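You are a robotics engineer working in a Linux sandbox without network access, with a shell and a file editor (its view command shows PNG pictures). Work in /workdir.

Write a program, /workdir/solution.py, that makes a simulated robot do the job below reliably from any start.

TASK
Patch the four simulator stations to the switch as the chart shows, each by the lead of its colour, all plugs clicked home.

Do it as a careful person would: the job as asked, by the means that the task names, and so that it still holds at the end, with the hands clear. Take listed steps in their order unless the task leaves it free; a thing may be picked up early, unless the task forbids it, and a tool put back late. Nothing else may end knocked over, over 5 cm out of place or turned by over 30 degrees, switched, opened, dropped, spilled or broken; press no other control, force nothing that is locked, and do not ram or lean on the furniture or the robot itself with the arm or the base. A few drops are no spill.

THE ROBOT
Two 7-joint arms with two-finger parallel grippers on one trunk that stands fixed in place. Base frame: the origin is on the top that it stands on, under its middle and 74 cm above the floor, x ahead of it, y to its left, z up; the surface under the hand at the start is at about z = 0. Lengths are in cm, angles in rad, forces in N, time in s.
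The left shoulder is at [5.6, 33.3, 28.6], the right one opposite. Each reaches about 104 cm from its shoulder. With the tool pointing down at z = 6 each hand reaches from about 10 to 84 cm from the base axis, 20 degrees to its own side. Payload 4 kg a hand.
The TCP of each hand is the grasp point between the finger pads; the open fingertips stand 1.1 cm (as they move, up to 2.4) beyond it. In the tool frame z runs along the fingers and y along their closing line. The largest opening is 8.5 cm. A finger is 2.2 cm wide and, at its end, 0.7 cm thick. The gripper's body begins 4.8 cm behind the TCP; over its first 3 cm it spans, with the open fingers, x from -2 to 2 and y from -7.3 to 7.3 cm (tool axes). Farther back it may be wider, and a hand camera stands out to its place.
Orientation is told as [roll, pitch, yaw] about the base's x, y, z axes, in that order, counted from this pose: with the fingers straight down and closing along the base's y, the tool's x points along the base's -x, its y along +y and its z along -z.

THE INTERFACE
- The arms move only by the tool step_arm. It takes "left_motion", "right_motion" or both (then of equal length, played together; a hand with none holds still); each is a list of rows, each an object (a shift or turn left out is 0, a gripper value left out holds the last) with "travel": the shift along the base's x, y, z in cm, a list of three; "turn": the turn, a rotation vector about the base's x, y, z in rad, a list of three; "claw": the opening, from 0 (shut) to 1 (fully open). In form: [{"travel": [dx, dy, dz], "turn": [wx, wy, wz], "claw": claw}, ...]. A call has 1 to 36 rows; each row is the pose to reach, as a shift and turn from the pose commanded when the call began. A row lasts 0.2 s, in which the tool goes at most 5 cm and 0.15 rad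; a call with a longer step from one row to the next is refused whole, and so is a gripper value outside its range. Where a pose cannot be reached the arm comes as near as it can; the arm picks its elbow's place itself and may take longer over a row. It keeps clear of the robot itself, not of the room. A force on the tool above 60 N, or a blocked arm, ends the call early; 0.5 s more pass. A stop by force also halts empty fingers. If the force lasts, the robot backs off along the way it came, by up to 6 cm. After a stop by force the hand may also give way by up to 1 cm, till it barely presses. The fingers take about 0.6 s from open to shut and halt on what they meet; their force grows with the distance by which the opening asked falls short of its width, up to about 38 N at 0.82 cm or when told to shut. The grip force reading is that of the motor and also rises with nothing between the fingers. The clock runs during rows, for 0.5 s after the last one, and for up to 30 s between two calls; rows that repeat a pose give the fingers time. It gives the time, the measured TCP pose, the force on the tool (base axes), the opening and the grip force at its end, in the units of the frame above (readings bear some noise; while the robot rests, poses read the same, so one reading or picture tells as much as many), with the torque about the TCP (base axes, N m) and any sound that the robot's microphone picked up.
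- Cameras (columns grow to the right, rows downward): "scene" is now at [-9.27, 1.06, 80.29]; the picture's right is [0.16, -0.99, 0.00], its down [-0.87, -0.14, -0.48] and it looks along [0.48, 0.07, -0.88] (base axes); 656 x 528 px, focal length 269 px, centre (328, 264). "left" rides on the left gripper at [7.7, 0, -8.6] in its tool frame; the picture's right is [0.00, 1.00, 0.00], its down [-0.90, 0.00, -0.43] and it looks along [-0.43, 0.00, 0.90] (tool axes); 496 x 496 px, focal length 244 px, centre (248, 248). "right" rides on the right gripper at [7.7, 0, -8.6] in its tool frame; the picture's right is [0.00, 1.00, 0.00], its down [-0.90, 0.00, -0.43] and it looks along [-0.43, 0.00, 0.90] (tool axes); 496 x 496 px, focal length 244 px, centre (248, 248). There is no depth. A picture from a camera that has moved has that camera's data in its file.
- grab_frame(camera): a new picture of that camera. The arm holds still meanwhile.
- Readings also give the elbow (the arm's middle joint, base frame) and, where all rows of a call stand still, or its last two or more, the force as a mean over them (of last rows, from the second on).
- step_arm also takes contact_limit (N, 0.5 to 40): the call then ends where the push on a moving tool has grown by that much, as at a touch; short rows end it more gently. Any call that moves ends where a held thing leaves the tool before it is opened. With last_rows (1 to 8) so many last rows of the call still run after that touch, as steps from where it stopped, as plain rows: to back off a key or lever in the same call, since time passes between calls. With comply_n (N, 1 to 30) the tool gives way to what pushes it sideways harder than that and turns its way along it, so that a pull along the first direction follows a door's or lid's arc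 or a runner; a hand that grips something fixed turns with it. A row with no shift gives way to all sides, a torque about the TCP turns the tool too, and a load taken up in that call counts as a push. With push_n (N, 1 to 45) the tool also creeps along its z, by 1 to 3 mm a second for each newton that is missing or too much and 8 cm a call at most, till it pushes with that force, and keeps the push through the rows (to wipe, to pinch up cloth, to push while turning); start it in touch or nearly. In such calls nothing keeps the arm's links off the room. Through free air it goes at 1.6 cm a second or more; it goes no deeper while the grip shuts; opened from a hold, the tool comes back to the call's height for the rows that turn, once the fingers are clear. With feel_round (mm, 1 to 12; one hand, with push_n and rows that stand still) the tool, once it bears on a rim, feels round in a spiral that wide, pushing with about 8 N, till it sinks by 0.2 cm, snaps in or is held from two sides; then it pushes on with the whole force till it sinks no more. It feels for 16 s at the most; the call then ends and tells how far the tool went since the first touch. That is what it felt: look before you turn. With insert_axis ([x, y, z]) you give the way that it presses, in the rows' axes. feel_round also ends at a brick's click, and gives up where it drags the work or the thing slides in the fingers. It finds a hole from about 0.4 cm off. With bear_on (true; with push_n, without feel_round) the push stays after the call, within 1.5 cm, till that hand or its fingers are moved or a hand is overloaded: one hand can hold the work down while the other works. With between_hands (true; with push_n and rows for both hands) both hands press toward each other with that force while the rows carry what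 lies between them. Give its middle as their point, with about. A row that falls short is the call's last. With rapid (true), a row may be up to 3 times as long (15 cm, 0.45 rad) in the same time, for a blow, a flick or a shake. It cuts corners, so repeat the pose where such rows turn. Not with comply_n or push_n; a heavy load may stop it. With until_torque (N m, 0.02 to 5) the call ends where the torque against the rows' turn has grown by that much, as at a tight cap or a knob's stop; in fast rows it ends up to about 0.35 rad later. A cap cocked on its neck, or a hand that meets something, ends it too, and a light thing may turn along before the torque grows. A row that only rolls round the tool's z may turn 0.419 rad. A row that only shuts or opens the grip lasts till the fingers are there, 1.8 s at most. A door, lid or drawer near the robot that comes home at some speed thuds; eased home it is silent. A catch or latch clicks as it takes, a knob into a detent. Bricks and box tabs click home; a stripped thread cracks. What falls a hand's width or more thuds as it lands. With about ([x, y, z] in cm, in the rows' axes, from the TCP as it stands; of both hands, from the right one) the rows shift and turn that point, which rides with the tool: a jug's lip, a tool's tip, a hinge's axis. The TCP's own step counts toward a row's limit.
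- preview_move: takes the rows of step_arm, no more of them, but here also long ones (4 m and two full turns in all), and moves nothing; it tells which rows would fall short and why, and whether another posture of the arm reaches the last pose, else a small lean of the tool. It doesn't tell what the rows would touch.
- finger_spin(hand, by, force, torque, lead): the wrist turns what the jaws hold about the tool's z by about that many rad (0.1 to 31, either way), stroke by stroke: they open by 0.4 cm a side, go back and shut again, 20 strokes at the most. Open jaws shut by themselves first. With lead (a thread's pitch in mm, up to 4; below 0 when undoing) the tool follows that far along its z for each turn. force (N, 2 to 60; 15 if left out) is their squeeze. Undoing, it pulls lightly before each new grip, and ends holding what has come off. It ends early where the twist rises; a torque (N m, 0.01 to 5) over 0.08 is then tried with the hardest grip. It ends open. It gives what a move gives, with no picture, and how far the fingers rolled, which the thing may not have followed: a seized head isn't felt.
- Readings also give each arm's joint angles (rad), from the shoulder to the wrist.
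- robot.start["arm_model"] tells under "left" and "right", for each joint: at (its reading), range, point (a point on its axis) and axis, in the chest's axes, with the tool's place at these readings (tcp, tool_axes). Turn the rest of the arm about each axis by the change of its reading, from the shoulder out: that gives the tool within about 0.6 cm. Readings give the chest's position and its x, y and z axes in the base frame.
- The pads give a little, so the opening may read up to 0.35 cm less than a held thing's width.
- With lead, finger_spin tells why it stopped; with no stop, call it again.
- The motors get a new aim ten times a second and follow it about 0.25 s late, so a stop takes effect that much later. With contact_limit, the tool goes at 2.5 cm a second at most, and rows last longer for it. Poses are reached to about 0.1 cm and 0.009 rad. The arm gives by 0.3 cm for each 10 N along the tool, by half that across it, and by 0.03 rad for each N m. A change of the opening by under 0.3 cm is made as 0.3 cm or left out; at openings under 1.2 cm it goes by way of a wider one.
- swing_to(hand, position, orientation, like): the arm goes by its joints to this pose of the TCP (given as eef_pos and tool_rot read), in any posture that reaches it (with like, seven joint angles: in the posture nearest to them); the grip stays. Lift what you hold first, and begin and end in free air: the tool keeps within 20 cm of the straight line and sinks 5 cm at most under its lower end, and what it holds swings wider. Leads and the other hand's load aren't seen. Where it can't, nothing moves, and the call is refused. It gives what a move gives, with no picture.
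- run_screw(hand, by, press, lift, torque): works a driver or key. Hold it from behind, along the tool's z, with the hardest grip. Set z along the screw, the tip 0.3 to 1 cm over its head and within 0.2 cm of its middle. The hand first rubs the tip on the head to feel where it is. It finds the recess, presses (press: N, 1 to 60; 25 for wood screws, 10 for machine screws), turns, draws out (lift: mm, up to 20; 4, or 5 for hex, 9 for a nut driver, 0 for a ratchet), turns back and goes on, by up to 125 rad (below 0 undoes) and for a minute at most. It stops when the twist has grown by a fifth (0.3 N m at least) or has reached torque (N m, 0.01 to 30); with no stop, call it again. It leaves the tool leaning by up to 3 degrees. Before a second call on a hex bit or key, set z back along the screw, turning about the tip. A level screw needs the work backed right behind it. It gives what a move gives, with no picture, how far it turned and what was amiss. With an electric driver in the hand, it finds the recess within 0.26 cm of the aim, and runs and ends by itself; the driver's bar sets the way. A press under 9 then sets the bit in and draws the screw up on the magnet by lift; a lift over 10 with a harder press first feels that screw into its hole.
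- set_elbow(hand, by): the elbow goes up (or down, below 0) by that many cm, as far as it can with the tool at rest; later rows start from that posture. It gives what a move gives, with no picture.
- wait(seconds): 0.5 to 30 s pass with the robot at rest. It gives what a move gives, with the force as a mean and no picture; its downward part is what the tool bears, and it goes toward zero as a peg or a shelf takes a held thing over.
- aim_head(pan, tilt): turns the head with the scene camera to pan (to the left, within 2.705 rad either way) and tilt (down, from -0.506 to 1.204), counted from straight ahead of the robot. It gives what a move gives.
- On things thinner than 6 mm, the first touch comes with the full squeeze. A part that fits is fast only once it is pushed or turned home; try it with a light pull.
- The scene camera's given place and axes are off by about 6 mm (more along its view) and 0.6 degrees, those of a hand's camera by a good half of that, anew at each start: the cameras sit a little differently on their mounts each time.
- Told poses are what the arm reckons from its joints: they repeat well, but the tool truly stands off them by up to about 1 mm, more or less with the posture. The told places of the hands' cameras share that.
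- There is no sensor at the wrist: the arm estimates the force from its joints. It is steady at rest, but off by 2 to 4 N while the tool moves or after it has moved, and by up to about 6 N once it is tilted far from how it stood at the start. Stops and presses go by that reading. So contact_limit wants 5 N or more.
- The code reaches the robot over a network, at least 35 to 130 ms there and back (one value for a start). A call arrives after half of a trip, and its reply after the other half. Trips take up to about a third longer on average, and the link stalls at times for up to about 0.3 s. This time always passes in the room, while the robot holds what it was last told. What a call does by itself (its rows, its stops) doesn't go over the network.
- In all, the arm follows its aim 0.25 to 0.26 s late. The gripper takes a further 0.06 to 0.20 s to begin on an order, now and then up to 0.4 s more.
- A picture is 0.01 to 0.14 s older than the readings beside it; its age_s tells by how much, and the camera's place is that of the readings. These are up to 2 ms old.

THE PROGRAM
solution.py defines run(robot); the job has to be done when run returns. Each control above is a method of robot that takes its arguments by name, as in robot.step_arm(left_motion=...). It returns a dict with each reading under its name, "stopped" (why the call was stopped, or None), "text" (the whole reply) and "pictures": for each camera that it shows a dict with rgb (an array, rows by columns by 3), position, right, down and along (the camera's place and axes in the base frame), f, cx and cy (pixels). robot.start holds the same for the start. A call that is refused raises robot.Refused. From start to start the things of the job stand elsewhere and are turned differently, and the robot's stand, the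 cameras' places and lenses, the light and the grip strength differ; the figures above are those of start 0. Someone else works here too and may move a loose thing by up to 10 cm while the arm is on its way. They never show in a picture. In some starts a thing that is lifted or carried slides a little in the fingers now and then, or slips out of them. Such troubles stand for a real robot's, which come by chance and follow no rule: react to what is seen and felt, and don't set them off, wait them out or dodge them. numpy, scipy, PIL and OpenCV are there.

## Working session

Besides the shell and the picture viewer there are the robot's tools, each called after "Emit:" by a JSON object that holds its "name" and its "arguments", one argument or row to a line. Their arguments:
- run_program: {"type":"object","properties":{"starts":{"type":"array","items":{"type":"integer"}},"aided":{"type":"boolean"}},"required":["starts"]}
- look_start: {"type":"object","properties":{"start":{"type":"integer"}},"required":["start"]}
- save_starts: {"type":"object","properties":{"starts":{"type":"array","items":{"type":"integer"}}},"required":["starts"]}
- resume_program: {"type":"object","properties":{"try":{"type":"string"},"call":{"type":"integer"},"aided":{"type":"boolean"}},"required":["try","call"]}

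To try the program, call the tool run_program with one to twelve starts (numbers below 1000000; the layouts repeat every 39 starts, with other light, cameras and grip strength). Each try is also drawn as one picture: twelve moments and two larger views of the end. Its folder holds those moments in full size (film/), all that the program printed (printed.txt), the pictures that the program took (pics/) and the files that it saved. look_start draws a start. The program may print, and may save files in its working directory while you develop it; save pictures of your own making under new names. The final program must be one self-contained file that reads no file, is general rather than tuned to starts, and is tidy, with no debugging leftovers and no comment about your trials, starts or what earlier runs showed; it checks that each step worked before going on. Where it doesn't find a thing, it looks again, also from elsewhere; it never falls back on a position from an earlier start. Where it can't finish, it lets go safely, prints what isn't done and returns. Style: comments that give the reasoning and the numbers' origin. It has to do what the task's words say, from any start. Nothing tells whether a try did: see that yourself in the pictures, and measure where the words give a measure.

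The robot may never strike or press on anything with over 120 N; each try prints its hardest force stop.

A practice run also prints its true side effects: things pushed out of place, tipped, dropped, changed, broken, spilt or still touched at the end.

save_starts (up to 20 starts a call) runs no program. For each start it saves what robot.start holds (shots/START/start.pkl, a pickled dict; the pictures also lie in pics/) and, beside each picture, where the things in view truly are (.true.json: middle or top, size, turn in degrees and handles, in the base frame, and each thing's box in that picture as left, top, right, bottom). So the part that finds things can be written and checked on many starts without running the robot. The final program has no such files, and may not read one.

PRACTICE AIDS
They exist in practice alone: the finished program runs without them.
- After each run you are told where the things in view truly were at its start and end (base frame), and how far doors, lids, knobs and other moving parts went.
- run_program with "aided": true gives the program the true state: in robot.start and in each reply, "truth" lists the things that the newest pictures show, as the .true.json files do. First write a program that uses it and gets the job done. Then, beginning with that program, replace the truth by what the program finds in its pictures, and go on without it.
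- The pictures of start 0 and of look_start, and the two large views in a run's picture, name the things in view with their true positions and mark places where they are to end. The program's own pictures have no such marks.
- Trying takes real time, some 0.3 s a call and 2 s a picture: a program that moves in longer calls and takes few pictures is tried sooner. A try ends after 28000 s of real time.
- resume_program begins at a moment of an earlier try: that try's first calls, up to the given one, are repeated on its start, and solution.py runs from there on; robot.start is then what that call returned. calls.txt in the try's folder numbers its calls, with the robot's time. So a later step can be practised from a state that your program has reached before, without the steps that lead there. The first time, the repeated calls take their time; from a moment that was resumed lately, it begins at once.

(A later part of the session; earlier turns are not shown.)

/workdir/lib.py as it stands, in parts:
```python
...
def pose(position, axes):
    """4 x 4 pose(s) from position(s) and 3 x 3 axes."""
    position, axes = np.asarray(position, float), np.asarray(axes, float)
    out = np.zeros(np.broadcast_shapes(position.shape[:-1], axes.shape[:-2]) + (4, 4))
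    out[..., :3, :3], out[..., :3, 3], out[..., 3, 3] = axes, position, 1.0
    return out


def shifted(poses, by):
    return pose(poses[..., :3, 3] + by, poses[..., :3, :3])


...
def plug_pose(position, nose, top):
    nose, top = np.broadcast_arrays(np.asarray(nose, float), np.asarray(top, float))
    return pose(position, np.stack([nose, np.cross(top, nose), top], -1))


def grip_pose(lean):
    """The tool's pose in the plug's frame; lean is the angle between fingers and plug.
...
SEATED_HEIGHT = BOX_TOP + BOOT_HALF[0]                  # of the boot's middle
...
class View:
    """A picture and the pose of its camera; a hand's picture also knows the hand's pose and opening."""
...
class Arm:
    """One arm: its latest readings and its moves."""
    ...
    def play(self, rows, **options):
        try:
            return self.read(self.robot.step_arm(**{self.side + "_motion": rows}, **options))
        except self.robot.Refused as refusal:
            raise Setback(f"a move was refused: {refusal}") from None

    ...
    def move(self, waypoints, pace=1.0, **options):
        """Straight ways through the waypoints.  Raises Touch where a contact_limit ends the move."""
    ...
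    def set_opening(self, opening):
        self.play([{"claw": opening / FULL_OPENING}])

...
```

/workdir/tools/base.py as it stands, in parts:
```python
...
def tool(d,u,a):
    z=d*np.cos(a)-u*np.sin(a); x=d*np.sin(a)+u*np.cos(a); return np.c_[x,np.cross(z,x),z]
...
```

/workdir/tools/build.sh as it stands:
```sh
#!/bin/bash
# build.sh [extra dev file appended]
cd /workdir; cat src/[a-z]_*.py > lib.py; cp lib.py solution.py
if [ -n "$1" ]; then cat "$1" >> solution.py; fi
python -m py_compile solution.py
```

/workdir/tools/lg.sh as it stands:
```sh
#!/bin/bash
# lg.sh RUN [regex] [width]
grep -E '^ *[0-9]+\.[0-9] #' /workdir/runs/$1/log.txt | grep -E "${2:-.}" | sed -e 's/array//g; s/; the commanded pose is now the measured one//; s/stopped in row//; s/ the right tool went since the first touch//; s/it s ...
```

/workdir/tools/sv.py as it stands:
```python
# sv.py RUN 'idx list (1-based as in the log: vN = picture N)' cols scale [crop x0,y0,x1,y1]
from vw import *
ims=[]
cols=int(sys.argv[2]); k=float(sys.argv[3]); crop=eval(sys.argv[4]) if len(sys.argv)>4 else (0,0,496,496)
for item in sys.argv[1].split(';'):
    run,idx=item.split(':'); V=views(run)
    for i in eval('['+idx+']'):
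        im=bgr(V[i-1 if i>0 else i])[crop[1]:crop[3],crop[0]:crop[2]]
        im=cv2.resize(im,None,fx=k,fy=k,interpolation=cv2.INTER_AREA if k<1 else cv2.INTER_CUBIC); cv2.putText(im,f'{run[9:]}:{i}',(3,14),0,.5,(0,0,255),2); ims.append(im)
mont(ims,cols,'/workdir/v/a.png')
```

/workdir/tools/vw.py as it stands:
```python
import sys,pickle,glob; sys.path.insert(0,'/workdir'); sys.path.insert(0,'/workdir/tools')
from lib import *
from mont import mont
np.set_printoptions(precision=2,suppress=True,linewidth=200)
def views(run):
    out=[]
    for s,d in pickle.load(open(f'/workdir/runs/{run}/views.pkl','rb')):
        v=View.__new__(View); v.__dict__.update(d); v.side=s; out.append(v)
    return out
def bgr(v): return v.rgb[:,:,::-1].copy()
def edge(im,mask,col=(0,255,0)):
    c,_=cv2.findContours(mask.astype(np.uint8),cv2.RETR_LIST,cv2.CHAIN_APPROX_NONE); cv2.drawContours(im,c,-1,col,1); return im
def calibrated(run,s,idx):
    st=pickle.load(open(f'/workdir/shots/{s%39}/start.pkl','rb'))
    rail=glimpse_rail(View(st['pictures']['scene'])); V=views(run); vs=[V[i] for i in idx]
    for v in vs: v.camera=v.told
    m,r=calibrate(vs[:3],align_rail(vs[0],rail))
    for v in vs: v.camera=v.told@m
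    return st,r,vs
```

```bash
cd /workdir; tools/lg.sh 016_start13 . 240 | awk '$1>280 && $1<400'; sed -n '158,172p' runs/016_start13/calls.txt | cut -c1-220; python tools/sv.py '016_start13:37,40,41,42,43,44' 3 0.85
```

```text
 296.6 #142 v38 look_for yellow left ['[16.92 0.78 0.71] nose[-0.38 0.92 -0. ] roll90'] T[(([16.6, 1.4, 0.7]), 42, 90, 1.4)] (1.0s)
 296.6 #142 v38 way_to_port left plug[17. 1.] port 0 lean 46 roll -0.00 cost 9.0 [-0. -1.] way[ 2.74 -0.7 ] (1.7s)
 305.4 #145 v39 look_again [16.93 0.76 0.7 ] nose[-0.39 0.92 -0. ] roll90 mis 0.12
 309.0 #147 v40 look_again [16.95 0.76 0.69] nose[-0.39 0.92 -0. ] roll90 mis 0.13
 312.0 #149 v40 grip w 1.32 tip[ 0.03 -0. 0.44] lean46.1
 312.0 #150 v40 onward_route port 0 seat[-0. -1.] run 4.0 way[ 2.74 -0.7 ]
 316.1 #152 v41 check_hold tip[-0.35 0.12 0.44] lean46.1 mis 0.08 at [16.65 1.77 9.06] T[(([16.6, 1.8, 9.1]), -164, 90, 9.8)]
 329.6 #155 v42 check_hold tip[-0.4 0.1 0.45] lean46.1 mis 0.09 at [27.98 29.6 8.4 ] T[(([28. , 29.6, 8.4]), -87, 2, 10.3)]
 349.9 #157 v42 step_arm FEEL 5 (left hand): sank ['the left tool went since the first touch: [-0.37, -0.46, -1.2]'] ['F[0.7 2.8 0.5] at[31.57 26.98 9.56] w1.32']
 349.9 #157 v42 SEAT est [-0.46 -0.19 0.38]
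 352.4 #159 v43 check_hold tip[-0.1 0.08 0.45] lean46.0 mis 0.10 at [27.99 29.59 8.73] T[(([28. , 29.6, 8.7]), -90, 5, 10.6)]
 365.3 #161 v43 step_arm FEEL 5 (left hand): sank ['the left tool went since the first touch: [-0.31, -0.13, -1.91]', 'heard: snap'] ['F[1.5 0.9 1.2] at[31.7 27.32 8.57] w1.32']
 365.3 #161 v43 SEAT est [-0.33 0.11 -0.3 ]
 365.3 #161 v43 push_home DONE yellow 0
 376.3 #165 v43 swing_to {'hand': 'left'} None ['heard: pop'] []
 377.9 #168 v45 look_for green left ['[10.91 16.86 0.65] nose[-0.49 -0.87 -0. ] roll-0', '[14.35 14.62 0.65] nose[-0.43 -0.9 -0. ] roll-0'] T[(([10.5, 16.2, 0.7]), 152, 90, 1.3), (([14. , 14. , 0.7]), 155, 90, 1.3)] (2.4s)
 377.9 #168 v45 way_to_port right plug[14. 15.] port 4 lean 62 roll -0.00 cost 8.4 [-1. -0.] way[-1.13 0. ] (2.6s)
 391.8 #171 v45 swing_to {'hand': 'left'} None ['heard: pop, thud'] []
 394.1 #172 v45 swing_to {'hand': 'right'} None ['heard: thud, thud'] []
158 352.4 s step_arm
159 352.4 s grab_frame
160 354.7 s step_arm
161 365.3 s step_arm
162 366.3 s step_arm
163 368.7 s step_arm
164 373.0 s step_arm
165 376.3 s swing_to
166 376.4 s grab_frame
167 377.9 s swing_to
168 378.0 s grab_frame
169 386.0 s swing_to
170 388.9 s swing_to
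171 391.8 s swing_to
172 394.1 s swing_to
```

View /workdir/v/a.png

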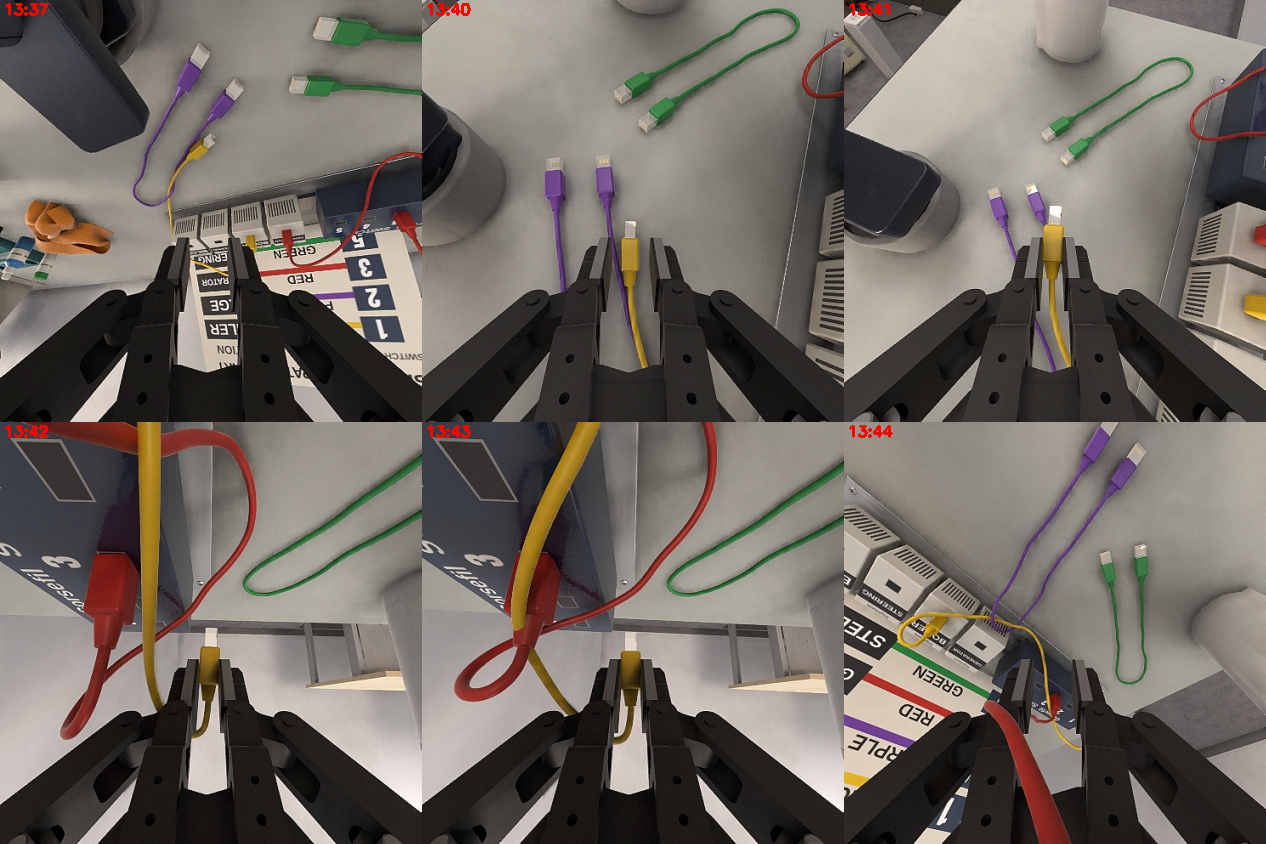

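```bash
cd /workdir; cat > tools/ins.py <<'EOF'
import re,sys,glob
# failed insertions with context
for run in sys.argv[1:]:
  for d in sorted(glob.glob(f'/workdir/runs/{run}*')):
    L=[l.rstrip() for l in open(d+'/log.txt')]
    idx=[i for i,l in enumerate(L) if ' grip w ' in l]+[len(L)]
    for a,b in zip(idx,idx[1:]):
        seg=L[a:b]
        feel=[l for l in seg if 'feel_round' in l]
        bad=any('SETBACK in push_home' in l or 'SETBACK in check_hold' in l or 'SETBACK in plug_in' in l for l in seg) or len(feel)>1
        if bad:
            print('==',d.split('/')[-1], L[a-1].split('look_again')[-1][:70])
            for l in seg:
                if 'look_for' in l: break
                l=re.sub(r'array|the (left|right) tool went since the first touch: |it sank and bears again, or is held from two sides|; the commanded pose[^\[]*|stopped in row|the force on the tool changed by as much as was asked|\{.push_n[^}]*\}|\(\d\.\ds\)','',l); l=re.sub(r' +',' ',l)
                if 'SEAT est' in l: print('      ',l.split('SEAT')[1]); continue
                print(l[:175])
EOF
python tools/ins.py 016_start3 016_start18
```

```text
== 016_start3  [30.81  8.9   0.71] nose[ 0.24 -0.97  0.  ] roll89 mis 0.10 (0.5s)
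 225.7 #118 v36 grip w 1.44 tip[ 0.04 -0. 0.57] lean45.8 
 225.7 #119 v36 onward_route port 5 seat[-1. -0.] run 4.0 way[-1.76 0. ] 
 229.7 #121 v37 check_hold tip[-0.04 0.07 0.56] lean45.8 mis 0.08 at [30.89 8.18 9.05] T[(([30.8, 8.4, 9.1]), -168, 90, 9.8)] 
 235.2 #123 v38 check_hold tip[0.08 0.01 0.56] lean45.8 mis 0.07 at [32.68 3.69 8.56] T[(([32.6, 3.8, 8.6]), 95, 1, 10.4)] 
 244.4 #125 v38 step_arm 5 (right hand): ['[-0.32, 0.1, -1.12]'] ['F[-0.4 -0.8 3.4] at[34.13 3.87 8.96] w1.40']
        est [-0.03 0.02 0.33]
 246.9 #127 v39 check_hold tip[ 0.19 -0.03 0.57] lean45.7 mis 0.07 at [32.69 3.74 8.53] T[(([32.5, 3.8, 8.6]), 91, 6, 10.5)] 
 267.1 #129 v39 step_arm 5 (right hand): ['[-0.02, -0.18, -1.53]', 'heard: snap'] ['F[ 0.5 -0.1 3.9] at[34.29 3.72 8.6 ] w1.40']
        est [ 0.01 -0.05 -0.14]
 267.1 #129 v39 push_home DONE red 5 
== 016_start3  [25.05  4.35  0.75] nose[-0.72 -0.7  -0.  ] roll90 mis 0.13 (0.6s)
 293.0 #144 v43 grip w 1.40 tip[ 0.03 -0. 0.28] lean54.0 
 293.0 #145 v43 onward_route port 2 seat[-1. -0.] run 4.0 way[-0.76 0. ] 
 297.0 #147 v44 check_hold tip[-0.03 -0.01 0.29] lean54.0 mis 0.05 at [24.52 3.94 9.19] T[(([24.6, 4.1, 9.1]), 134, 86, 9.9)] 
 303.1 #149 v45 check_hold tip[ 0.09 -0.01 0.29] lean54.1 mis 0.07 at [32.71 17.76 8.57] T[(([32.7, 17.8, 8.6]), 91, 3, 10.5)] 
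 309.9 #151 v45 step_arm 5 (right hand): ['[-0.2, 0.03, -1.04]'] ['F[ 0.6 -0.5 4.6] at[34.17 17.86 8.83] w1.40']
        est [-0.07 0.02 0.47]
 311.1 #152 v45 step_arm {'contact_limit': 15} 2 (right hand): [] ['F[-4. -1.8 12.4] at[34.06 18.03 9.56] w1.40']
 311.1 #152 v45 SETBACK in push_home : the right arm was 2 (right hand): 
== 016_start3  [14.65  6.71  0.66] nose[ 0.11 -0.99 -0.  ] roll0 mis 0.12 (1.0s)
 881.9 #422 v119 grip w 1.40 tip[-0.02 -0. 0.09] lean69.9 
 881.9 #423 v119 onward_route port 4 seat[-1. -0.] run 4.0 way[-1.68 -0.7 ] 
 886.0 #425 v120 check_hold tip[-0.04 0.08 0.09] lean70.0 mis 0.07 at [14.64 6.04 9.12] T[(([14.7, 6.2, 9.1]), -174, 89, 9.8)] 
 893.5 #427 v121 check_hold tip[ 0.09 -0.01 0.09] lean70.1 mis 0.06 at [32.65 10.96 8.57] T[(([32.7, 11. , 8.6]), 91, 1, 10.4)] 
 900.8 #429 v121 step_arm 5 (right hand): ['[-0.14, 0.02, -0.99]'] ['F[-1.2 -1.5 6.8] at[34.18 11.06 7.97] w1.40']
        est [-0.05 0.01 0.2 ]
 902.0 #430 v121 step_arm {'contact_limit': 15} 2 (right hand): [] ['F[-2.7 -0.6 10.9] at[34.15 11.03 8.28] w1.40']
 902.0 #430 v121 SETBACK in push_home : the right arm was 2 (right hand): 
== 016_start3  [14.7   6.02  0.93] nose[-0.59 -0.8  -0.14] roll83 mis 0.14 (0.8s)
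 942.5 #446 v125 grip w 1.40 tip[ 0.08 -0. 0.44] lean46.3 
 942.5 #447 v125 onward_route port 4 seat[-1. -0.] run 4.0 way[-0.93 0. ] 
 946.4 #449 v126 check_hold tip[0.09 0. 0.45] lean46.4 mis 0.07 at [14.3 5.52 9.03] T[(([14.4, 5.6, 8.9]), 144, 78, 9.9)] 
 953.6 #451 v127 check_hold tip[ 0.16 -0.03 0.45] lean46.3 mis 0.05 at [32.66 10.96 8.47] T[(([32.8, 11. , 8.5]), 90, 3, 10.4)] 
 967.2 #453 v127 step_arm 5 (right hand): the arm was blocked (hand on something outside)['[-1.68, -0.12, -2.24]'] ['F[-0.9 0. 4.2] at[32.84 10.97 7.91] w1.40']
        est [-1.44 -0.03 -0.68]
 969.6 #455 v128 check_hold tip[ 1.36 -0.06 0.45] lean46.4 mis 0.12 at [32.63 10.98 9.65] T[(([33.1, 11. , 9.7]), 89, 34, 11.6)] 
 989.4 #457 v128 step_arm None ['[-0.62, -0.25, -0.07]'] ['F[ 1.7 -5.8 11.4] at[33.92 10.79 8.64] w1.40']
        est [-0.56 -0.32 0.94]
 991.6 #459 v129 check_hold tip[ 1.44 -0.07 0.45] lean46.5 mis 0.11 at [32.35 11.33 8.1 ] T[(([32.7, 11.4, 8.2]), 90, 36, 10.1)] 
1011.7 #461 v129 step_arm None ['[0.58, 0.27, -0.12]'] ['F[-2.5 3.7 9.3] at[35.04 11.26 8.55] w1.40']
        est [0.57 0.26 1.12]
1014.4 #462 v129 SETBACK in push_home : the green plug did not click home mis 0.11
1033.7 #465 v129 step_arm {'contact_limit': 8} 3 (right hand): [] ['F[-0.7 -0.6 1.1] at[15.52 6.99 4.22] w1.40']
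== 016_start3  [14.62 13.42  0.67] nose[-0.91  0.41  0.  ] roll-0 mis 0.19 (0.6s)
1305.3 #589 v163 grip w 1.44 tip[ 0.01 -0. 0.38] lean53.9 
1305.3 #590 v163 onward_route port 4 seat[-1. -0.] run 4.0 way[0.42 0. ] 
1309.3 #592 v164 check_hold tip[-0.07 -0.03 0.38] lean54.0 mis 0.08 at [14.01 13.66 9.06] T[(([14.1, 13.7, 9.1]), 64, 90, 9.8)] 
1316.0 #594 v165 check_hold tip[ 0.04 -0.02 0.39] lean54.0 mis 0.07 at [32.59 11.04 8.55] T[(([32.6, 11.1, 8.5]), 93, 1, 10.4)] 
1325.1 #596 v165 step_arm 5 (right hand): ['[-0.22, 0.17, -1.16]'] ['F[-0.8 0. 5.3] at[34.17 11.16 8.73] w1.40']
        est [0.02 0.03 0.33]
1327.7 #598 v166 check_hold tip[ 0.1 -0.06 0.39] lean54.1 mis 0.07 at [32.6 10.96 8.52] T[(([32.4, 11. , 8.5]), 91, 6, 10.4)] 
1337.6 #600 v166 step_arm 5 (right hand): ['[-0.16, 0.05, -1.69]', 'heard: snap'] ['F[-1.1 -0.6 7.5] at[34.26 11.09 8.25] w1.40']
        est [ 0.11 -0.06 -0.07]
1337.6 #600 v166 push_home DONE green 4 
== 016_start18  [14.38 15.65  0.74] nose[-0.11 -0.99 -0.  ] roll90 mis 0.18 (0.7s)
 410.8 #193 v52 grip w 1.44 tip[ 0. -0. 0.12] lean69.9 
 410.8 #194 v52 onward_route port 4 seat[-1. 0.] run 4.0 way[-1.48 -0.7 ] 
 414.9 #196 v53 check_hold tip[-0.03 0.01 0.12] lean69.9 mis 0.07 at [14.24 14.98 9.16] T[(([14.3, 15. , 9.1]), 175, 90, 9.7)] 
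 422.5 #198 v54 check_hold tip[-0.03 0.06 0.12] lean70.0 mis 0.07 at [32.72 11.15 8.38] T[(([32.8, 11.1, 8.4]), 84, 2, 10.3)] 
 437.8 #200 v54 step_arm 5 (right hand): ['[-0.24, -0.14, -1.41]'] ['F[-1.6 0.8 1.9] at[34.02 10.87 8.01] w1.40']
        est [-0.2 -0.17 0.13]
 440.6 #202 v55 check_hold tip[0.37 0.1 0.13] lean70.2 mis 0.09 at [32.69 11.16 8.8 ] T[(([32.7, 11.1, 8.8]), 90, 6, 10.7)] 
 450.0 #204 v55 step_arm 5 (right hand): ['[-0.34, 0.06, -1.15]'] ['F[-0.8 0.5 1.5] at[34.08 10.96 7.67] w1.40']
        est [-0.2 -0.06 0.18]
 451.2 #205 v55 step_arm {'contact_limit': 15} 2 (right hand): [] ['F[-2.6 -1. 5.2] at[34.08 10.99 8.09] w1.40']
 451.2 #205 v55 SETBACK in push_home : the right arm was 2 (right hand): 
== 016_start18  [14.5  15.3   0.67] nose[-0.86 -0.51 -0.  ] roll-0 mis 0.13 (0.7s)
 488.9 #221 v59 grip w 1.40 tip[-0.05 -0. 0.32] lean54.4 
 488.9 #222 v59 onward_route port 4 seat[-1. 0.] run 4.0 way[-0.53 0. ] 
 493.0 #224 v60 check_hold tip[-0.12 0.06 0.31] lean54.4 mis 0.09 at [13.82 15.01 9.12] T[(([13.9, 15. , 9.2]), 120, 79, 10.2)] 
 500.1 #226 v61 check_hold tip[-0.14 0.12 0.31] lean54.4 mis 0.08 at [32.68 11.23 8.47] T[(([32.6, 11.1, 8.5]), 91, 11, 10.5)] 
 513.0 #228 v61 step_arm 5 (right hand): ['[-2.28, 0.01, -3.28]'] ['F[ 0.9 -0.2 2.7] at[32.17 10.94 6.78] w1.40']
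        est [-2.03 -0.07 -1.76]
 515.7 #230 v62 SETBACK in check_hold : the green plug has slipped mis 0.45
 530.5 #232 v62 step_arm {'contact_limit': 8} 2 (right hand): [] ['F[0.4 0.2 1.9] at[15.73 16.03 4.72] w1.40']
== 016_start18  [21.67 10.48  0.64] nose[ 0.25 -0.97  0.  ] roll0 mis 0.11 (0.8s)
 599.9 #264 v70 grip w 1.40 tip[-0.04 -0. 0.19] lean61.8 
 599.9 #265 v70 onward_route port 4 seat[-1. 0.] run 4.0 way[-1.83 -0.7 ] 
 604.1 #267 v71 check_hold tip[-0.13 0.03 0.2 ] lean62.0 mis 0.09 at [21.84 9.81 9.12] T[(([21.9, 9.8, 8.9]), -167, 101, 10.0)] 
 610.6 #270 v72 check_hold tip[-0.11 0.13 0.21] lean62.1 mis 0.09 at [32.75 11.15 8.42] T[(([32.9, 11.1, 8.4]), 93, 11, 10.3)] 
 620.5 #272 v72 step_arm 5 (right hand): ['[-0.44, 0.1, -1.72]'] ['F[ 1.2 -0.2 0.7] at[34.05 11.01 8.02] w1.40']
        est [-0.15 -0.05 -0.27]
 623.5 #274 v73 check_hold tip[0.35 0.11 0.22] lean62.2 mis 0.08 at [32.64 11.13 8.91] T[(([32.8, 11.1, 8.9]), 92, 9, 10.8)] 
 635.1 #276 v73 step_arm 5 (right hand): ['[-0.49, 0.06, -1.2]'] ['F[ 2.1 -0.3 1.2] at[33.99 11.04 7.98] w1.40']
        est [-0.28 -0.03 0.17]
 637.7 #278 v74 check_hold tip[0.37 0.14 0.22] lean62.4 mis 0.07 at [32.63 11.17 8.49] T[(([32.7, 11.1, 8.5]), 91, 7, 10.4)] 
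 649.1 #280 v74 step_arm 5 (right hand): ['[-0.44, 0.07, -1.14]'] ['F[-1.5 -0.4 0.5] at[34. 11.03 7.98] w1.40']
        est [-0.26 0.01 0.19]
 651.7 #281 v74 SETBACK in push_home : the green plug did not click home mis 0.07
== 016_start18  [18.2  15.19  0.79] nose[-1.    0.01 -0.01] roll90 mis 0.14 (1.0s)
 699.9 #299 v78 grip w 1.40 tip[ 0.19 -0. 0.56] lean38.1 
 699.9 #300 v78 onward_route port 4 seat[-1. 0.] run 4.0 way[0. 0.] 
 704.0 #302 v79 check_hold tip[0.1 0.07 0.56] lean38.1 mis 0.10 at [17.52 15.34 9.08] T[(([17.6, 15.3, 9. ]), 90, 84, 9.9)] 
 709.7 #304 v80 check_hold tip[0.15 0.09 0.56] lean38.1 mis 0.08 at [32.72 11.08 8.48] T[(([32.8, 11. , 8.5]), 90, 5, 10.4)] 
 722.9 #306 v80 step_arm 5 (right hand): ['[-0.71, 0.01, -1.74]'] ['F[-0.5 0.8 2.4] at[33.93 10.99 8.64] w1.40']
        est [-0.48 -0.06 -0.2 ]
 725.7 #308 v81 check_hold tip[1.05 0.13 0.57] lean38.1 mis 0.07 at [32.72 11.21 9.34] T[(([33. , 11.1, 9.3]), 90, 3, 11.2)] 
 743.1 #310 v81 step_arm 5 (right hand): ['[-0.98, 0.2, -0.85]'] ['F[ 1.4 -2.9 1.9] at[33.65 11.12 8.7 ] w1.40']
        est [-0.95 0.04 0.54]
 745.3 #312 v82 check_hold tip[1.5 0.09 0.58] lean38.1 mis 0.07 at [32.74 11.14 8.86] T[(([33.1, 11.1, 8.8]), 91, 17, 10.8)] 
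 765.1 #314 v82 step_arm None ['[0.55, -0.36, -0.33]'] ['F[4.1 3. 6.3] at[35.23 10.68 8.76] w1.40']
        est [ 0.59 -0.39 0.95]
 767.7 #315 v82 SETBACK in push_home : the green plug did not click home mis 0.07
 786.4 #318 v82 step_arm {'contact_limit': 8} 3 (right hand): [] ['F[0.7 2.9 1.6] at[19.93 15.12 3.63] w1.40']
== 016_start18  [15.09 13.55  0.67] nose[-0.47  0.88 -0.  ] roll0 mis 0.15 (0.6s)
 900.5 #376 v98 grip w 1.40 tip[ 0.04 -0. 0.42] lean45.9 
 900.5 #377 v98 onward_route port 7 seat[-1. 0.] run 4.0 way[1.07 0. ] 
 904.7 #379 v99 check_hold tip[-0.01 0.06 0.41] lean45.9 mis 0.09 at [14.86 14.18 9.13] T[(([14.9, 14.1, 9.2]), 28, 78, 10.2)] 
 915.2 #381 v100 check_hold tip[0.01 0.06 0.42] lean45.8 mis 0.15 at [32.59 -7.32 8.44] T[(([32.7, -7.4, 8.5]), 90, 17, 10.5)] 
 929.8 #383 v100 step_arm 5 (left hand): ['[-1.84, -0.07, -2.5]'] ['F[-0.7 -0.5 4.3] at[32.69 -7.39 7.76] w1.40']
        est [-1.54 -0.01 -0.93]
 932.4 #385 v101 check_hold tip[0.86 0.04 0.43] lean46.0 mis 0.23 at [32.65 -7.34 9.3 ] T[(([33.1, -7.4, 9.5]), 90, 53, 11.2)] 
 952.7 #387 v101 step_arm None ['[-0.61, -0.07, -0.07]'] ['F[ 0.2 -6.3 10.2] at[33.92 -7.49 8.66] w1.40']
        est [-0.55 -0.1 0.45]
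 955.0 #389 v102 check_hold tip[1.03 0.01 0.44] lean46.1 mis 0.19 at [32.7 -6.91 8.16] T[(([33.1, -7. , 8.3]), 91, 55, 9.9)] 
 975.1 #391 v102 step_arm None ['[-0.74, -0.07, -0.02]'] ['F[ 2.4 -6. 10. ] at[33.67 -7.44 8.67] w1.40']
        est [-0.79 -0.01 0.63]
 977.3 #392 v102 SETBACK in push_home : the green plug did not click home mis 0.19
1000.1 #395 v102 step_arm {'contact_limit': 8} 2 (left hand): [] ['F[ 2.8 1.3 -2. ] at[15.93 12.14 4.31] w1.40']
```

```bash
cd /workdir; cat > tools/ins2.py <<'EOF'
import re,sys,glob
# first feel of each hold
for run in sys.argv[1:]:
  for d in sorted(glob.glob(f'/workdir/runs/{run}*')):
    L=[l.rstrip() for l in open(d+'/log.txt')]
    idx=[i for i,l in enumerate(L) if ' grip w ' in l]+[len(L)]
    for a,b in zip(idx,idx[1:]):
        seg=L[a:b]
        f=[i for i,l in enumerate(seg) if 'feel_round' in l]
        if not f: continue
        l=seg[f[0]]; ch=[x for x in seg[:f[0]] if 'check_hold' in x][-1]
        wp=[x for x in L[:a] if 'way_to_port' in x][-1]
        T=re.search(r'T\[.*\]\), (-?\d+), (\d+)',ch)
        print(d.split('start')[-1].rjust(3), l.split()[1].ljust(5), 'L' if 'left tool' in l else 'R', 'w',seg[0].split()[5], 'lean',re.search(r'lean (-?\d+)',wp)[1].rjust(3),'tilt',T and T[2].rjust(2), re.search(r'touch: (\[[^\]]*\])',l)[1].ljust(22), 'SNAP' if 'snap' in l else '----', seg[f[0]+1].split('est')[-1], 'dt %.0f'%(float(l.split()[0])-float(ch.split()[0])), re.search(r'F(\[[^\]]*\])',l)[1])
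EOF
python tools/ins2.py 016
```

```text
  0 #45   R w 1.40 lean  70 tilt  1 [-0.41, 0.07, -1.61]   SNAP  [-0.29 -0.02  0.05] dt 8 [0.1 0.3 0.9]
  0 #78   L w 1.31 lean  38 tilt  1 [0.14, -0.02, -1.61]   SNAP  [ 0.04  0.15 -0.17] dt 10 [-1.9  1.4  2.2]
  0 #99   L w 1.40 lean -54 tilt  1 [-0.22, -0.07, -1.39]  SNAP  [0.12 0.03 0.04] dt 7 [-0.6  0.9  1.8]
  0 #169  R w 1.31 lean  38 tilt  3 [0.04, -0.26, -1.27]   SNAP  [-0.05  0.04 -0.13] dt 8 [-1.4 -0.4  0.4]
  0 #193  R w 1.40 lean  62 tilt  1 [-0.21, 0.0, -1.27]    SNAP  [-0.1   0.01 -0.05] dt 7 [0.7 0.  0.4]
  0 #214  R w 1.29 lean  46 tilt  1 [0.01, -0.24, -1.32]   SNAP  [-0.03  0.08 -0.11] dt 7 [-1.6 -0.4 -0.8]
  0 #237  R w 1.40 lean  38 tilt  0 [-0.24, 0.03, -1.41]   SNAP  [ 0.02  0.03 -0.13] dt 8 [ 0.8 -1.1  0.4]
  0 #319  L w 1.31 lean  38 tilt  1 [0.01, 0.27, -1.28]    SNAP  [ 0.04  0.02 -0.  ] dt 8 [ 1.4 -0.9  2.9]
  1 #65   L w 1.44 lean  24 tilt  1 [0.18, -0.01, -1.1]    SNAP  [ 0.05  0.03 -0.07] dt 6 [-2.5  1.4  2.1]
  1 #90   L w 1.41 lean  24 tilt  1 [-0.22, -0.17, -1.46]  SNAP  [-0.06 -0.1  -0.03] dt 9 [1.5 0.6 0.6]
  1 #120  R w 1.41 lean  54 tilt  1 [-0.17, 0.03, -1.38]   SNAP  [-0.15 -0.04 -0.05] dt 6 [ 1.6  1.9 -0.2]
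  1 #142  R w 1.31 lean  38 tilt  0 [0.37, -0.23, -1.61]   SNAP  [ 0.38  0.1  -0.07] dt 11 [1.  0.  2.6]
  1 #227  L w 1.41 lean  46 tilt  1 [-0.23, 0.0, -1.4]     SNAP  [ 0.02 -0.02 -0.13] dt 7 [0.5 1.5 0.1]
  1 #273  R w 1.44 lean  70 tilt  7 [-0.08, -0.04, -1.58]  SNAP  [ 0.07 -0.11  0.1 ] dt 15 [-0.4  1.3  0.5]
 13 #44   R w 1.40 lean  70 tilt  1 [-0.26, 0.01, -1.35]   SNAP  [-0.11  0.02  0.  ] dt 7 [-2.4 -0.6 -0.3]
 13 #107  L w 1.32 lean  46 tilt  0 [0.02, -0.22, -1.35]   SNAP  [-0.16 -0.06 -0.1 ] dt 7 [ 0.8 -0.2  0.1]
 13 #132  L w 1.40 lean  38 tilt  0 [-0.23, -0.03, -1.4]   SNAP  [ 0.01 -0.02 -0.11] dt 7 [ 1.1 -1.9  2.2]
 13 #157  L w 1.32 lean  46 tilt  2 [-0.37, -0.46, -1.2]   ----  [-0.46 -0.19  0.38] dt 20 [0.7 2.8 0.5]
 13 #204  R w 1.40 lean  70 tilt  1 [-0.3, 0.01, -1.34]    SNAP  [-0.16 -0.   -0.01] dt 7 [-2.6  0.1  1.8]
 13 #226  R w 1.32 lean  46 tilt  1 [-0.16, 0.15, -1.33]   SNAP  [-0.2   0.1  -0.01] dt 8 [0.9 0.  0.2]
 13 #249  R w 1.40 lean  30 tilt  1 [-0.16, 0.0, -1.13]    SNAP  [0.   0.09 0.01] dt 6 [-1.1 -0.6 -0.1]
 13 #280  L w 1.40 lean  46 tilt  8 [-0.29, 0.01, -1.76]   ----  [-0.15 -0.04 -0.18] dt 9 [ 1.6  0.1 -0.8]
 13 #317  L w 1.40 lean  38 tilt 22 [-1.3, -0.03, -1.62]   ----  [-1.09 -0.05 -0.32] dt 18 [ 0.8 -0.8  0.4]
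 18 #45   R w 1.40 lean -62 tilt  4 [-0.25, -0.1, -1.88]   SNAP  [-0.09 -0.2   0.14] dt 8 [1.4 1.  2.5]
 18 #77   L w 1.33 lean  46 tilt  1 [0.14, -0.17, -1.43]   SNAP  [ 0.02  0.06 -0.28] dt 8 [2.8 2.5 0.6]
 18 #144  L w 1.40 lean  46 tilt  1 [-0.2, 0.0, -1.38]     SNAP  [ 0.01 -0.   -0.24] dt 7 [-0.4 -1.4  5.4]
 18 #165  L w 1.33 lean  54 tilt  0 [0.03, 0.22, -1.06]    SNAP  [0.06 0.05 0.12] dt 6 [-0.2 -0.1  6. ]
 18 #200  R w 1.44 lean  70 tilt  2 [-0.24, -0.14, -1.41]  ----  [-0.2  -0.17  0.13] dt 15 [-1.6  0.8  1.9]
 18 #228  R w 1.40 lean  54 tilt 11 [-2.28, 0.01, -3.28]   ----  [-2.03 -0.07 -1.76] dt 13 [ 0.9 -0.2  2.7]
 18 #272  R w 1.40 lean  62 tilt 11 [-0.44, 0.1, -1.72]    ----  [-0.15 -0.05 -0.27] dt 10 [ 1.2 -0.2  0.7]
 18 #306  R w 1.40 lean  38 tilt  5 [-0.71, 0.01, -1.74]   ----  [-0.48 -0.06 -0.2 ] dt 13 [-0.5  0.8  2.4]
 18 #353  R w 1.40 lean  54 tilt  0 [-0.24, 0.05, -1.53]   SNAP  [ 0.01 -0.04 -0.21] dt 7 [ 1.6 -1.3  1.8]
 18 #383  L w 1.40 lean  46 tilt 17 [-1.84, -0.07, -2.5]   ----  [-1.54 -0.01 -0.93] dt 15 [-0.7 -0.5  4.3]
 18 #416  L w 1.40 lean -54 tilt  0 [-0.2, -0.07, -1.38]   SNAP  [-0.   -0.03  0.11] dt 7 [ 0.2 -1.3  5.2]
 18 #462  R w 1.40 lean  38 tilt  5 [-0.45, -0.03, -1.4]   SNAP  [-0.1  -0.01 -0.12] dt 7 [ 2.1 -0.7 -0.1]
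 18 #492  L w 1.40 lean  46 tilt  1 [-0.15, -0.03, -1.63]  SNAP  [ 0.02 -0.02 -0.19] dt 7 [ 0.  -1.   3.5]
  2 #45   R w 1.41 lean  70 tilt  1 [-0.22, 0.04, -1.28]   SNAP  [-0.02  0.02 -0.05] dt 7 [-1.1 -1.1  3.3]
  2 #70   R w 1.28 lean -54 tilt  0 [0.02, -0.09, -1.53]   SNAP  [0.01 0.04 0.09] dt 7 [-0.4 -1.4  1.6]
  2 #114  L w 1.43 lean -48 tilt  1 [-0.05, -0.2, -1.87]   SNAP  [ 0.18 -0.18 -0.02] dt 8 [-1.1 -2.1  2.9]
  2 #136  L w 1.41 lean  30 tilt  1 [0.2, 0.03, -0.94]     SNAP  [ 0.08 -0.07  0.15] dt 6 [-0.3  0.   3.3]
  2 #160  L w 1.32 lean  30 tilt  1 [0.03, -0.11, -1.03]   SNAP  [-0.03 -0.14  0.03] dt 6 [-0.1 -0.5  2. ]
  2 #181  L w 1.41 lean  38 tilt  1 [-0.22, -0.07, -1.34]  SNAP  [ 0.14 -0.03 -0.14] dt 6 [ 0.5 -0.6  2.3]
  2 #218  L w 1.41 lean  62 tilt  0 [-0.23, -0.05, -1.38]  SNAP  [ 0.01  0.02 -0.02] dt 7 [-0.3 -1.3  3.6]
  2 #261  R w 1.41 lean  38 tilt  3 [-0.02, 0.04, -1.61]   SNAP  [ 0.11 -0.01 -0.09] dt 10 [-0.6 -1.4  1.4]
  3 #125  R w 1.44 lean  46 tilt  1 [-0.32, 0.1, -1.12]    ----  [-0.03  0.02  0.33] dt 9 [-0.4 -0.8  3.4]
  3 #151  R w 1.40 lean  54 tilt  3 [-0.2, 0.03, -1.04]    ----  [-0.07  0.02  0.47] dt 7 [ 0.6 -0.5  4.6]
  3 #174  R w 1.40 lean  62 tilt  1 [-0.21, 0.03, -1.15]   SNAP  [-0.08 -0.05 -0.01] dt 7 [-0.1 -1.4  4.9]
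  3 #319  L w 1.44 lean  54 tilt  1 [-0.24, -0.11, -1.57]  SNAP  [ 0.05  0.03 -0.01] dt 9 [2.5 4.  4.3]
  3 #429  R w 1.40 lean  70 tilt  1 [-0.14, 0.02, -0.99]   ----  [-0.05  0.01  0.2 ] dt 7 [-1.2 -1.5  6.8]
  3 #453  R w 1.40 lean  46 tilt  3 [-1.68, -0.12, -2.24]  ----  [-1.44 -0.03 -0.68] dt 14 [-0.9  0.   4.2]
  3 #508  L w 1.40 lean -54 tilt  1 [-0.2, -0.07, -1.35]   SNAP  [ 0.09 -0.13  0.14] dt 7 [2.9 5.7 4.2]
  3 #551  R w 1.44 lean  38 tilt  1 [-0.32, 0.01, -1.27]   SNAP  [ 0.03 -0.02 -0.13] dt 7 [-0.9  1.3  5.2]
  3 #574  R w 1.29 lean  30 tilt  0 [0.08, -0.16, -1.33]   SNAP  [ 0.07  0.01 -0.05] dt 6 [ 0.4 -1.8  3.9]
  3 #596  R w 1.44 lean  54 tilt  1 [-0.22, 0.17, -1.16]   ----  [0.02 0.03 0.33] dt 9 [-0.8  0.   5.3]
  3 #642  L w 1.40 lean  54 tilt  1 [-0.29, -0.06, -1.28]  SNAP  [ 0.03 -0.07  0.05] dt 7 [4.4 5.9 2.9]
```

```bash
cd /workdir; sed -n '/def run/,$p' runs/015_start13/solution.py | tail -45 | cut -c1-200; sed -n '121,126p' runs/016_start3/calls.txt; tools/lg.sh 016_start3 survey; ls tools
```

```text
def run(robot):
    Patcher(robot).patch_all()

import pickle
def run(robot):
    np.set_printoptions(precision=2,suppress=True,linewidth=200)
    arm=Arm(robot,SIDE); LOG=[]
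    def show(tag,r): print(tag,'w',arm.opening,'F',arm.force,r[SIDE+'_ft_torque'],(r['stopped'] or '')[20:70],arm.tool[:3,3],[l[-30:] for l in r['text'].split('\n') if 'heard' in l or 'touch' in l or 
    def pic():
        r=robot.grab_frame(camera=SIDE); LOG.append(View(r['pictures'][SIDE],np.eye(4),arm.tool,arm.opening))
        T=sorted([t for t in r['truth'] if 'plug' in t['name']],key=lambda t:np.linalg.norm(t['centre']-arm.tool[:3,3]))
        print('   T',[(t['centre'],t['yaw'],t['tilt']) for t in T[:1]])
    print(arm.tool[:3,3],arm.joints); pic()
    for k in range(9):
        show('down',arm.play([{'travel':[0,0,-.2]},{'travel':[0,0,-.35]},{'travel':[0,0,-.35]}]))
        if arm.force[2]>38: break
    pic()
    pickle.dump([(SIDE, dict(rgb=v.rgb, told=v.told, camera=v.camera, focal=v.focal, centre=v.centre, tool=v.tool, opening=v.opening)) for v in LOG], open('views.pkl', 'wb'))
SIDE='right'
121 229.7 s grab_frame
122 235.2 s step_arm
123 235.2 s grab_frame
124 237.5 s step_arm
125 244.4 s step_arm
126 246.9 s step_arm
 18.8 #10 v3 survey left [36.69 11.05]
 44.1 #24 v8 survey right [36.67 11. ]
base.py
build.sh
dbg.py
dev_gather.py
dev_log.py
dev_x.py
fitik.py
geo.py
ins.py
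ins2.py
kin.py
lg.sh
mont.py
show.py
sv.py
t10.py
t11.py
t12.py
t13.py
t14.py
t15.py
t16.py
t2.py
t3.py
t4.py
t5.py
t6.py
t7.py
t8.py
t9.py
test_plan.py
vw.py
```

```bash
cd /workdir; cat > tools/x_head.py <<'EOF'

import pickle
np.set_printoptions(precision=2,suppress=True,linewidth=200)
class Lab:
    def __init__(s,robot,side):
        s.robot,s.side,s.arm,s.LOG=robot,side,Arm(robot,side),[]
    def show(s,tag,r):
        a=s.arm; print(tag,'w',a.opening,'F',a.force,(r['stopped'] or '')[20:60],a.tool[:3,3],[l[-28:] for l in r['text'].split('\n') if 'heard' in l or 'first touch' in l]); return r
    def pic(s,n=1):
        a=s.arm; r=s.robot.grab_frame(camera=s.side); v=View(r['pictures'][s.side],np.eye(4),a.tool,a.opening)
        s.LOG.append((s.side, dict(rgb=v.rgb, told=v.told, camera=v.camera, focal=v.focal, centre=v.centre, tool=v.tool, opening=v.opening)))
        T=sorted([t for t in r.get('truth',[]) if 'plug' in t['name']],key=lambda t:np.linalg.norm(t['centre']-a.tool[:3,3]))
        print('   T',[(t['name'][:3],t['centre'],t['yaw'],t['tilt']) for t in T[:n]]); pickle.dump(s.LOG,open('views.pkl','wb')); return v
    def step(s,tag,d,**k): return s.show(tag,s.arm.play([{'travel':list(np.array(d,float))}]*2,**k))
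EOF
cat tools/x_head.py > tools/x1.py; cat >> tools/x1.py <<'EOF'
def run(robot):
    L=Lab(robot,'right'); arm=L.arm; L.pic()
    seat=plug_pose([36.67,3.8,SEATED_HEIGHT],-Z,-X); lean=np.radians(46)
    G=grip_pose(lean); corner=G[:3,3]+2.4*G[:3,2]+1.1*G[:3,0]
    high=pose((seat@shifted(G,np.array([-1.2-.35-.35,0,0])-corner))[:3,3],arm.tool[:3,:3])
    arm.set_opening(2.4); L.pic(); arm.move([high],pace=.3); L.pic()
    L.show('shut',arm.play([{'claw':0}])); L.pic()
    for k in range(10):
        r=L.step('down',[0,0,-.2])
        if 'snap' in r['text'] or arm.force[2]>40: break
    L.pic()
    arm.set_opening(2.4); arm.move([pose((seat@G)[:3,3],arm.tool[:3,:3])],pace=.3); L.show('shut',arm.play([{'claw':0}]))
    for k in range(12):
        r=L.step('up',[0,0,.1])
        if 'pop' in r['text'] or arm.force[2]<-35: break
    L.pic()
EOF
tools/build.sh tools/x1.py
```

```text
(no output)
```

Emit:
{"name": "resume_program", "arguments": {
  "try": "016_start3",
  "call": 125,
  "aided": true
}}

```text
start 3: the program ran to its end; ended at 272 s after 31 calls; force stops 0; side effects: net lead red b is still touched; picture: runs/017_start3/film.png
truly, at the start (base frame, cm): red patch lead middle [29.5, 26.1, 0.3]; red network plug middle [25.5, 13.2, 0.7], turned 167.0 degrees; red network plug middle [29.6, 12.3, 0.7], turned 167.0 degrees; yellow patch lead middle [31.2, -16.7, 0.3]; yellow network plug middle [28.2, -4.6, 0.7], turned 1.0 degrees; yellow network plug middle [30.2, -2.3, 0.7], turned 6.0 degrees; green patch lead middle [17.6, 32.3, 0.3]; green network plug middle [16.8, 18.6, 0.7], turned -174.0 degrees; green network plug middle [21.0, 19.1, 0.7], turned -174.0 degrees; purple patch lead middle [22.0, -12.9, 0.3]; purple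 network plug middle [14.7, -0.6, 0.7], turned 28.0 degrees; purple network plug middle [19.1, -0.4, 0.7], turned 30.0 degrees; patch chart middle [56.2, 7.8, 13.3], turned -92.0 degrees
truly, at the end (base frame, cm): red patch lead middle [35.0, 13.4, 7.9]; red network plug middle [36.7, 3.8, 7.8], turned 90.0 degrees; yellow patch lead middle [31.2, -16.7, 0.3]; yellow network plug middle [28.2, -4.6, 0.7], turned 1.0 degrees; yellow network plug middle [30.2, -2.3, 0.7], turned 6.0 degrees; green patch lead middle [17.6, 32.3, 0.3]; green network plug middle [16.8, 18.6, 0.7], turned -174.0 degrees; green network plug middle [21.0, 19.1, 0.7], turned -174.0 degrees; purple network plug middle [14.7, -0.6, 0.7], turned 28.0 degrees; patch chart middle [56.2, 7.8, 13.3], turned -92.0 degrees; orange cloth middle [29.7, -40.3, 1.9], its own corners [[22.6, -34.1, 2.8], [27.5, -40.0, 0.1], [25.6, -46.3, 0.1], [36.6, -33.2, 0.1]], 27% lying open
   T [('red', [36.6, 3.8, 7.2], 90.0, 4)]
   T [('red', [36.6, 3.8, 7.3], 90.0, 2)]
   T [('red', [36.6, 3.8, 7.3], 90.0, 2)]
shut w 0.23 F [-0.7 -0.4  2.3]  [35.65  3.82 11.75] []
   T [('red', [36.7, 3.8, 7.3], 90.0, 1)]
down w 0.23 F [-0.7 -0.9  5.1]  [35.69  3.82 11.67] []
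down w 0.23 F [-0.8 -0.8  7.7]  [35.7   3.87 11.6 ] []
down w 0.23 F [-0.9  0.   9.6]  [35.77  3.84 11.54] []
down w 0.23 F [ 0.2 -0.3 12.3]  [35.77  3.87 11.44] []
down w 0.23 F [-0.3 -0.1 14.2]  [35.79  3.83 11.34] []
down w 0.23 F [-0.2  0.2 15.9]  [35.87  3.82 11.28] []
down w 0.23 F [-1.3 -1.1 14. ]  [35.82  3.83 10.87] ['heard: snap']
   T [('red', [36.7, 3.8, 6.7], 90.0, 1)]
shut w 1.4 F [-0.3 -1.   7.8]  [34.42  3.85  8.51] []
up w 1.4 F [ 0.4 -0.7  5.6]  [34.43  3.85  8.52] []
up w 1.4 F [0.7 0.5 3.1]  [34.44  3.85  8.53] []
up w 1.4 F [1.2 1.  0.4]  [34.44  3.84  8.53] []
up w 1.4 F [ 1.6  1.2 -1.8]  [34.45  3.84  8.54] []
up w 1.4 F [ 2.1  1.5 -3.6]  [34.46  3.84  8.55] []
up w 1.4 F [ 2.   1.4 -3.7]  [34.46  3.84  8.55] []
up w 1.4 F [ 2.3  1.7 -5.7]  [34.46  3.82  8.58] []
up w 1.4 F [ 2.3  2.2 -6.9]  [34.46  3.81  8.69] []
up w 1.4 F [ 2.2  0.8 -7.4]  [34.47  3.83  8.78] []
up w 1.4 F [ 2.8  2.  -7.6]  [34.47  3.82  8.89] []
up w 1.4 F [-0.1  0.3 -1.8]  [34.44  3.85  9.28] []
up w 1.4 F [-0.3  0.5  3.1]  [34.43  3.81  9.58] ['heard: pop']
   T [('red', [36.7, 3.8, 7.8], 90.0, 0)]
```

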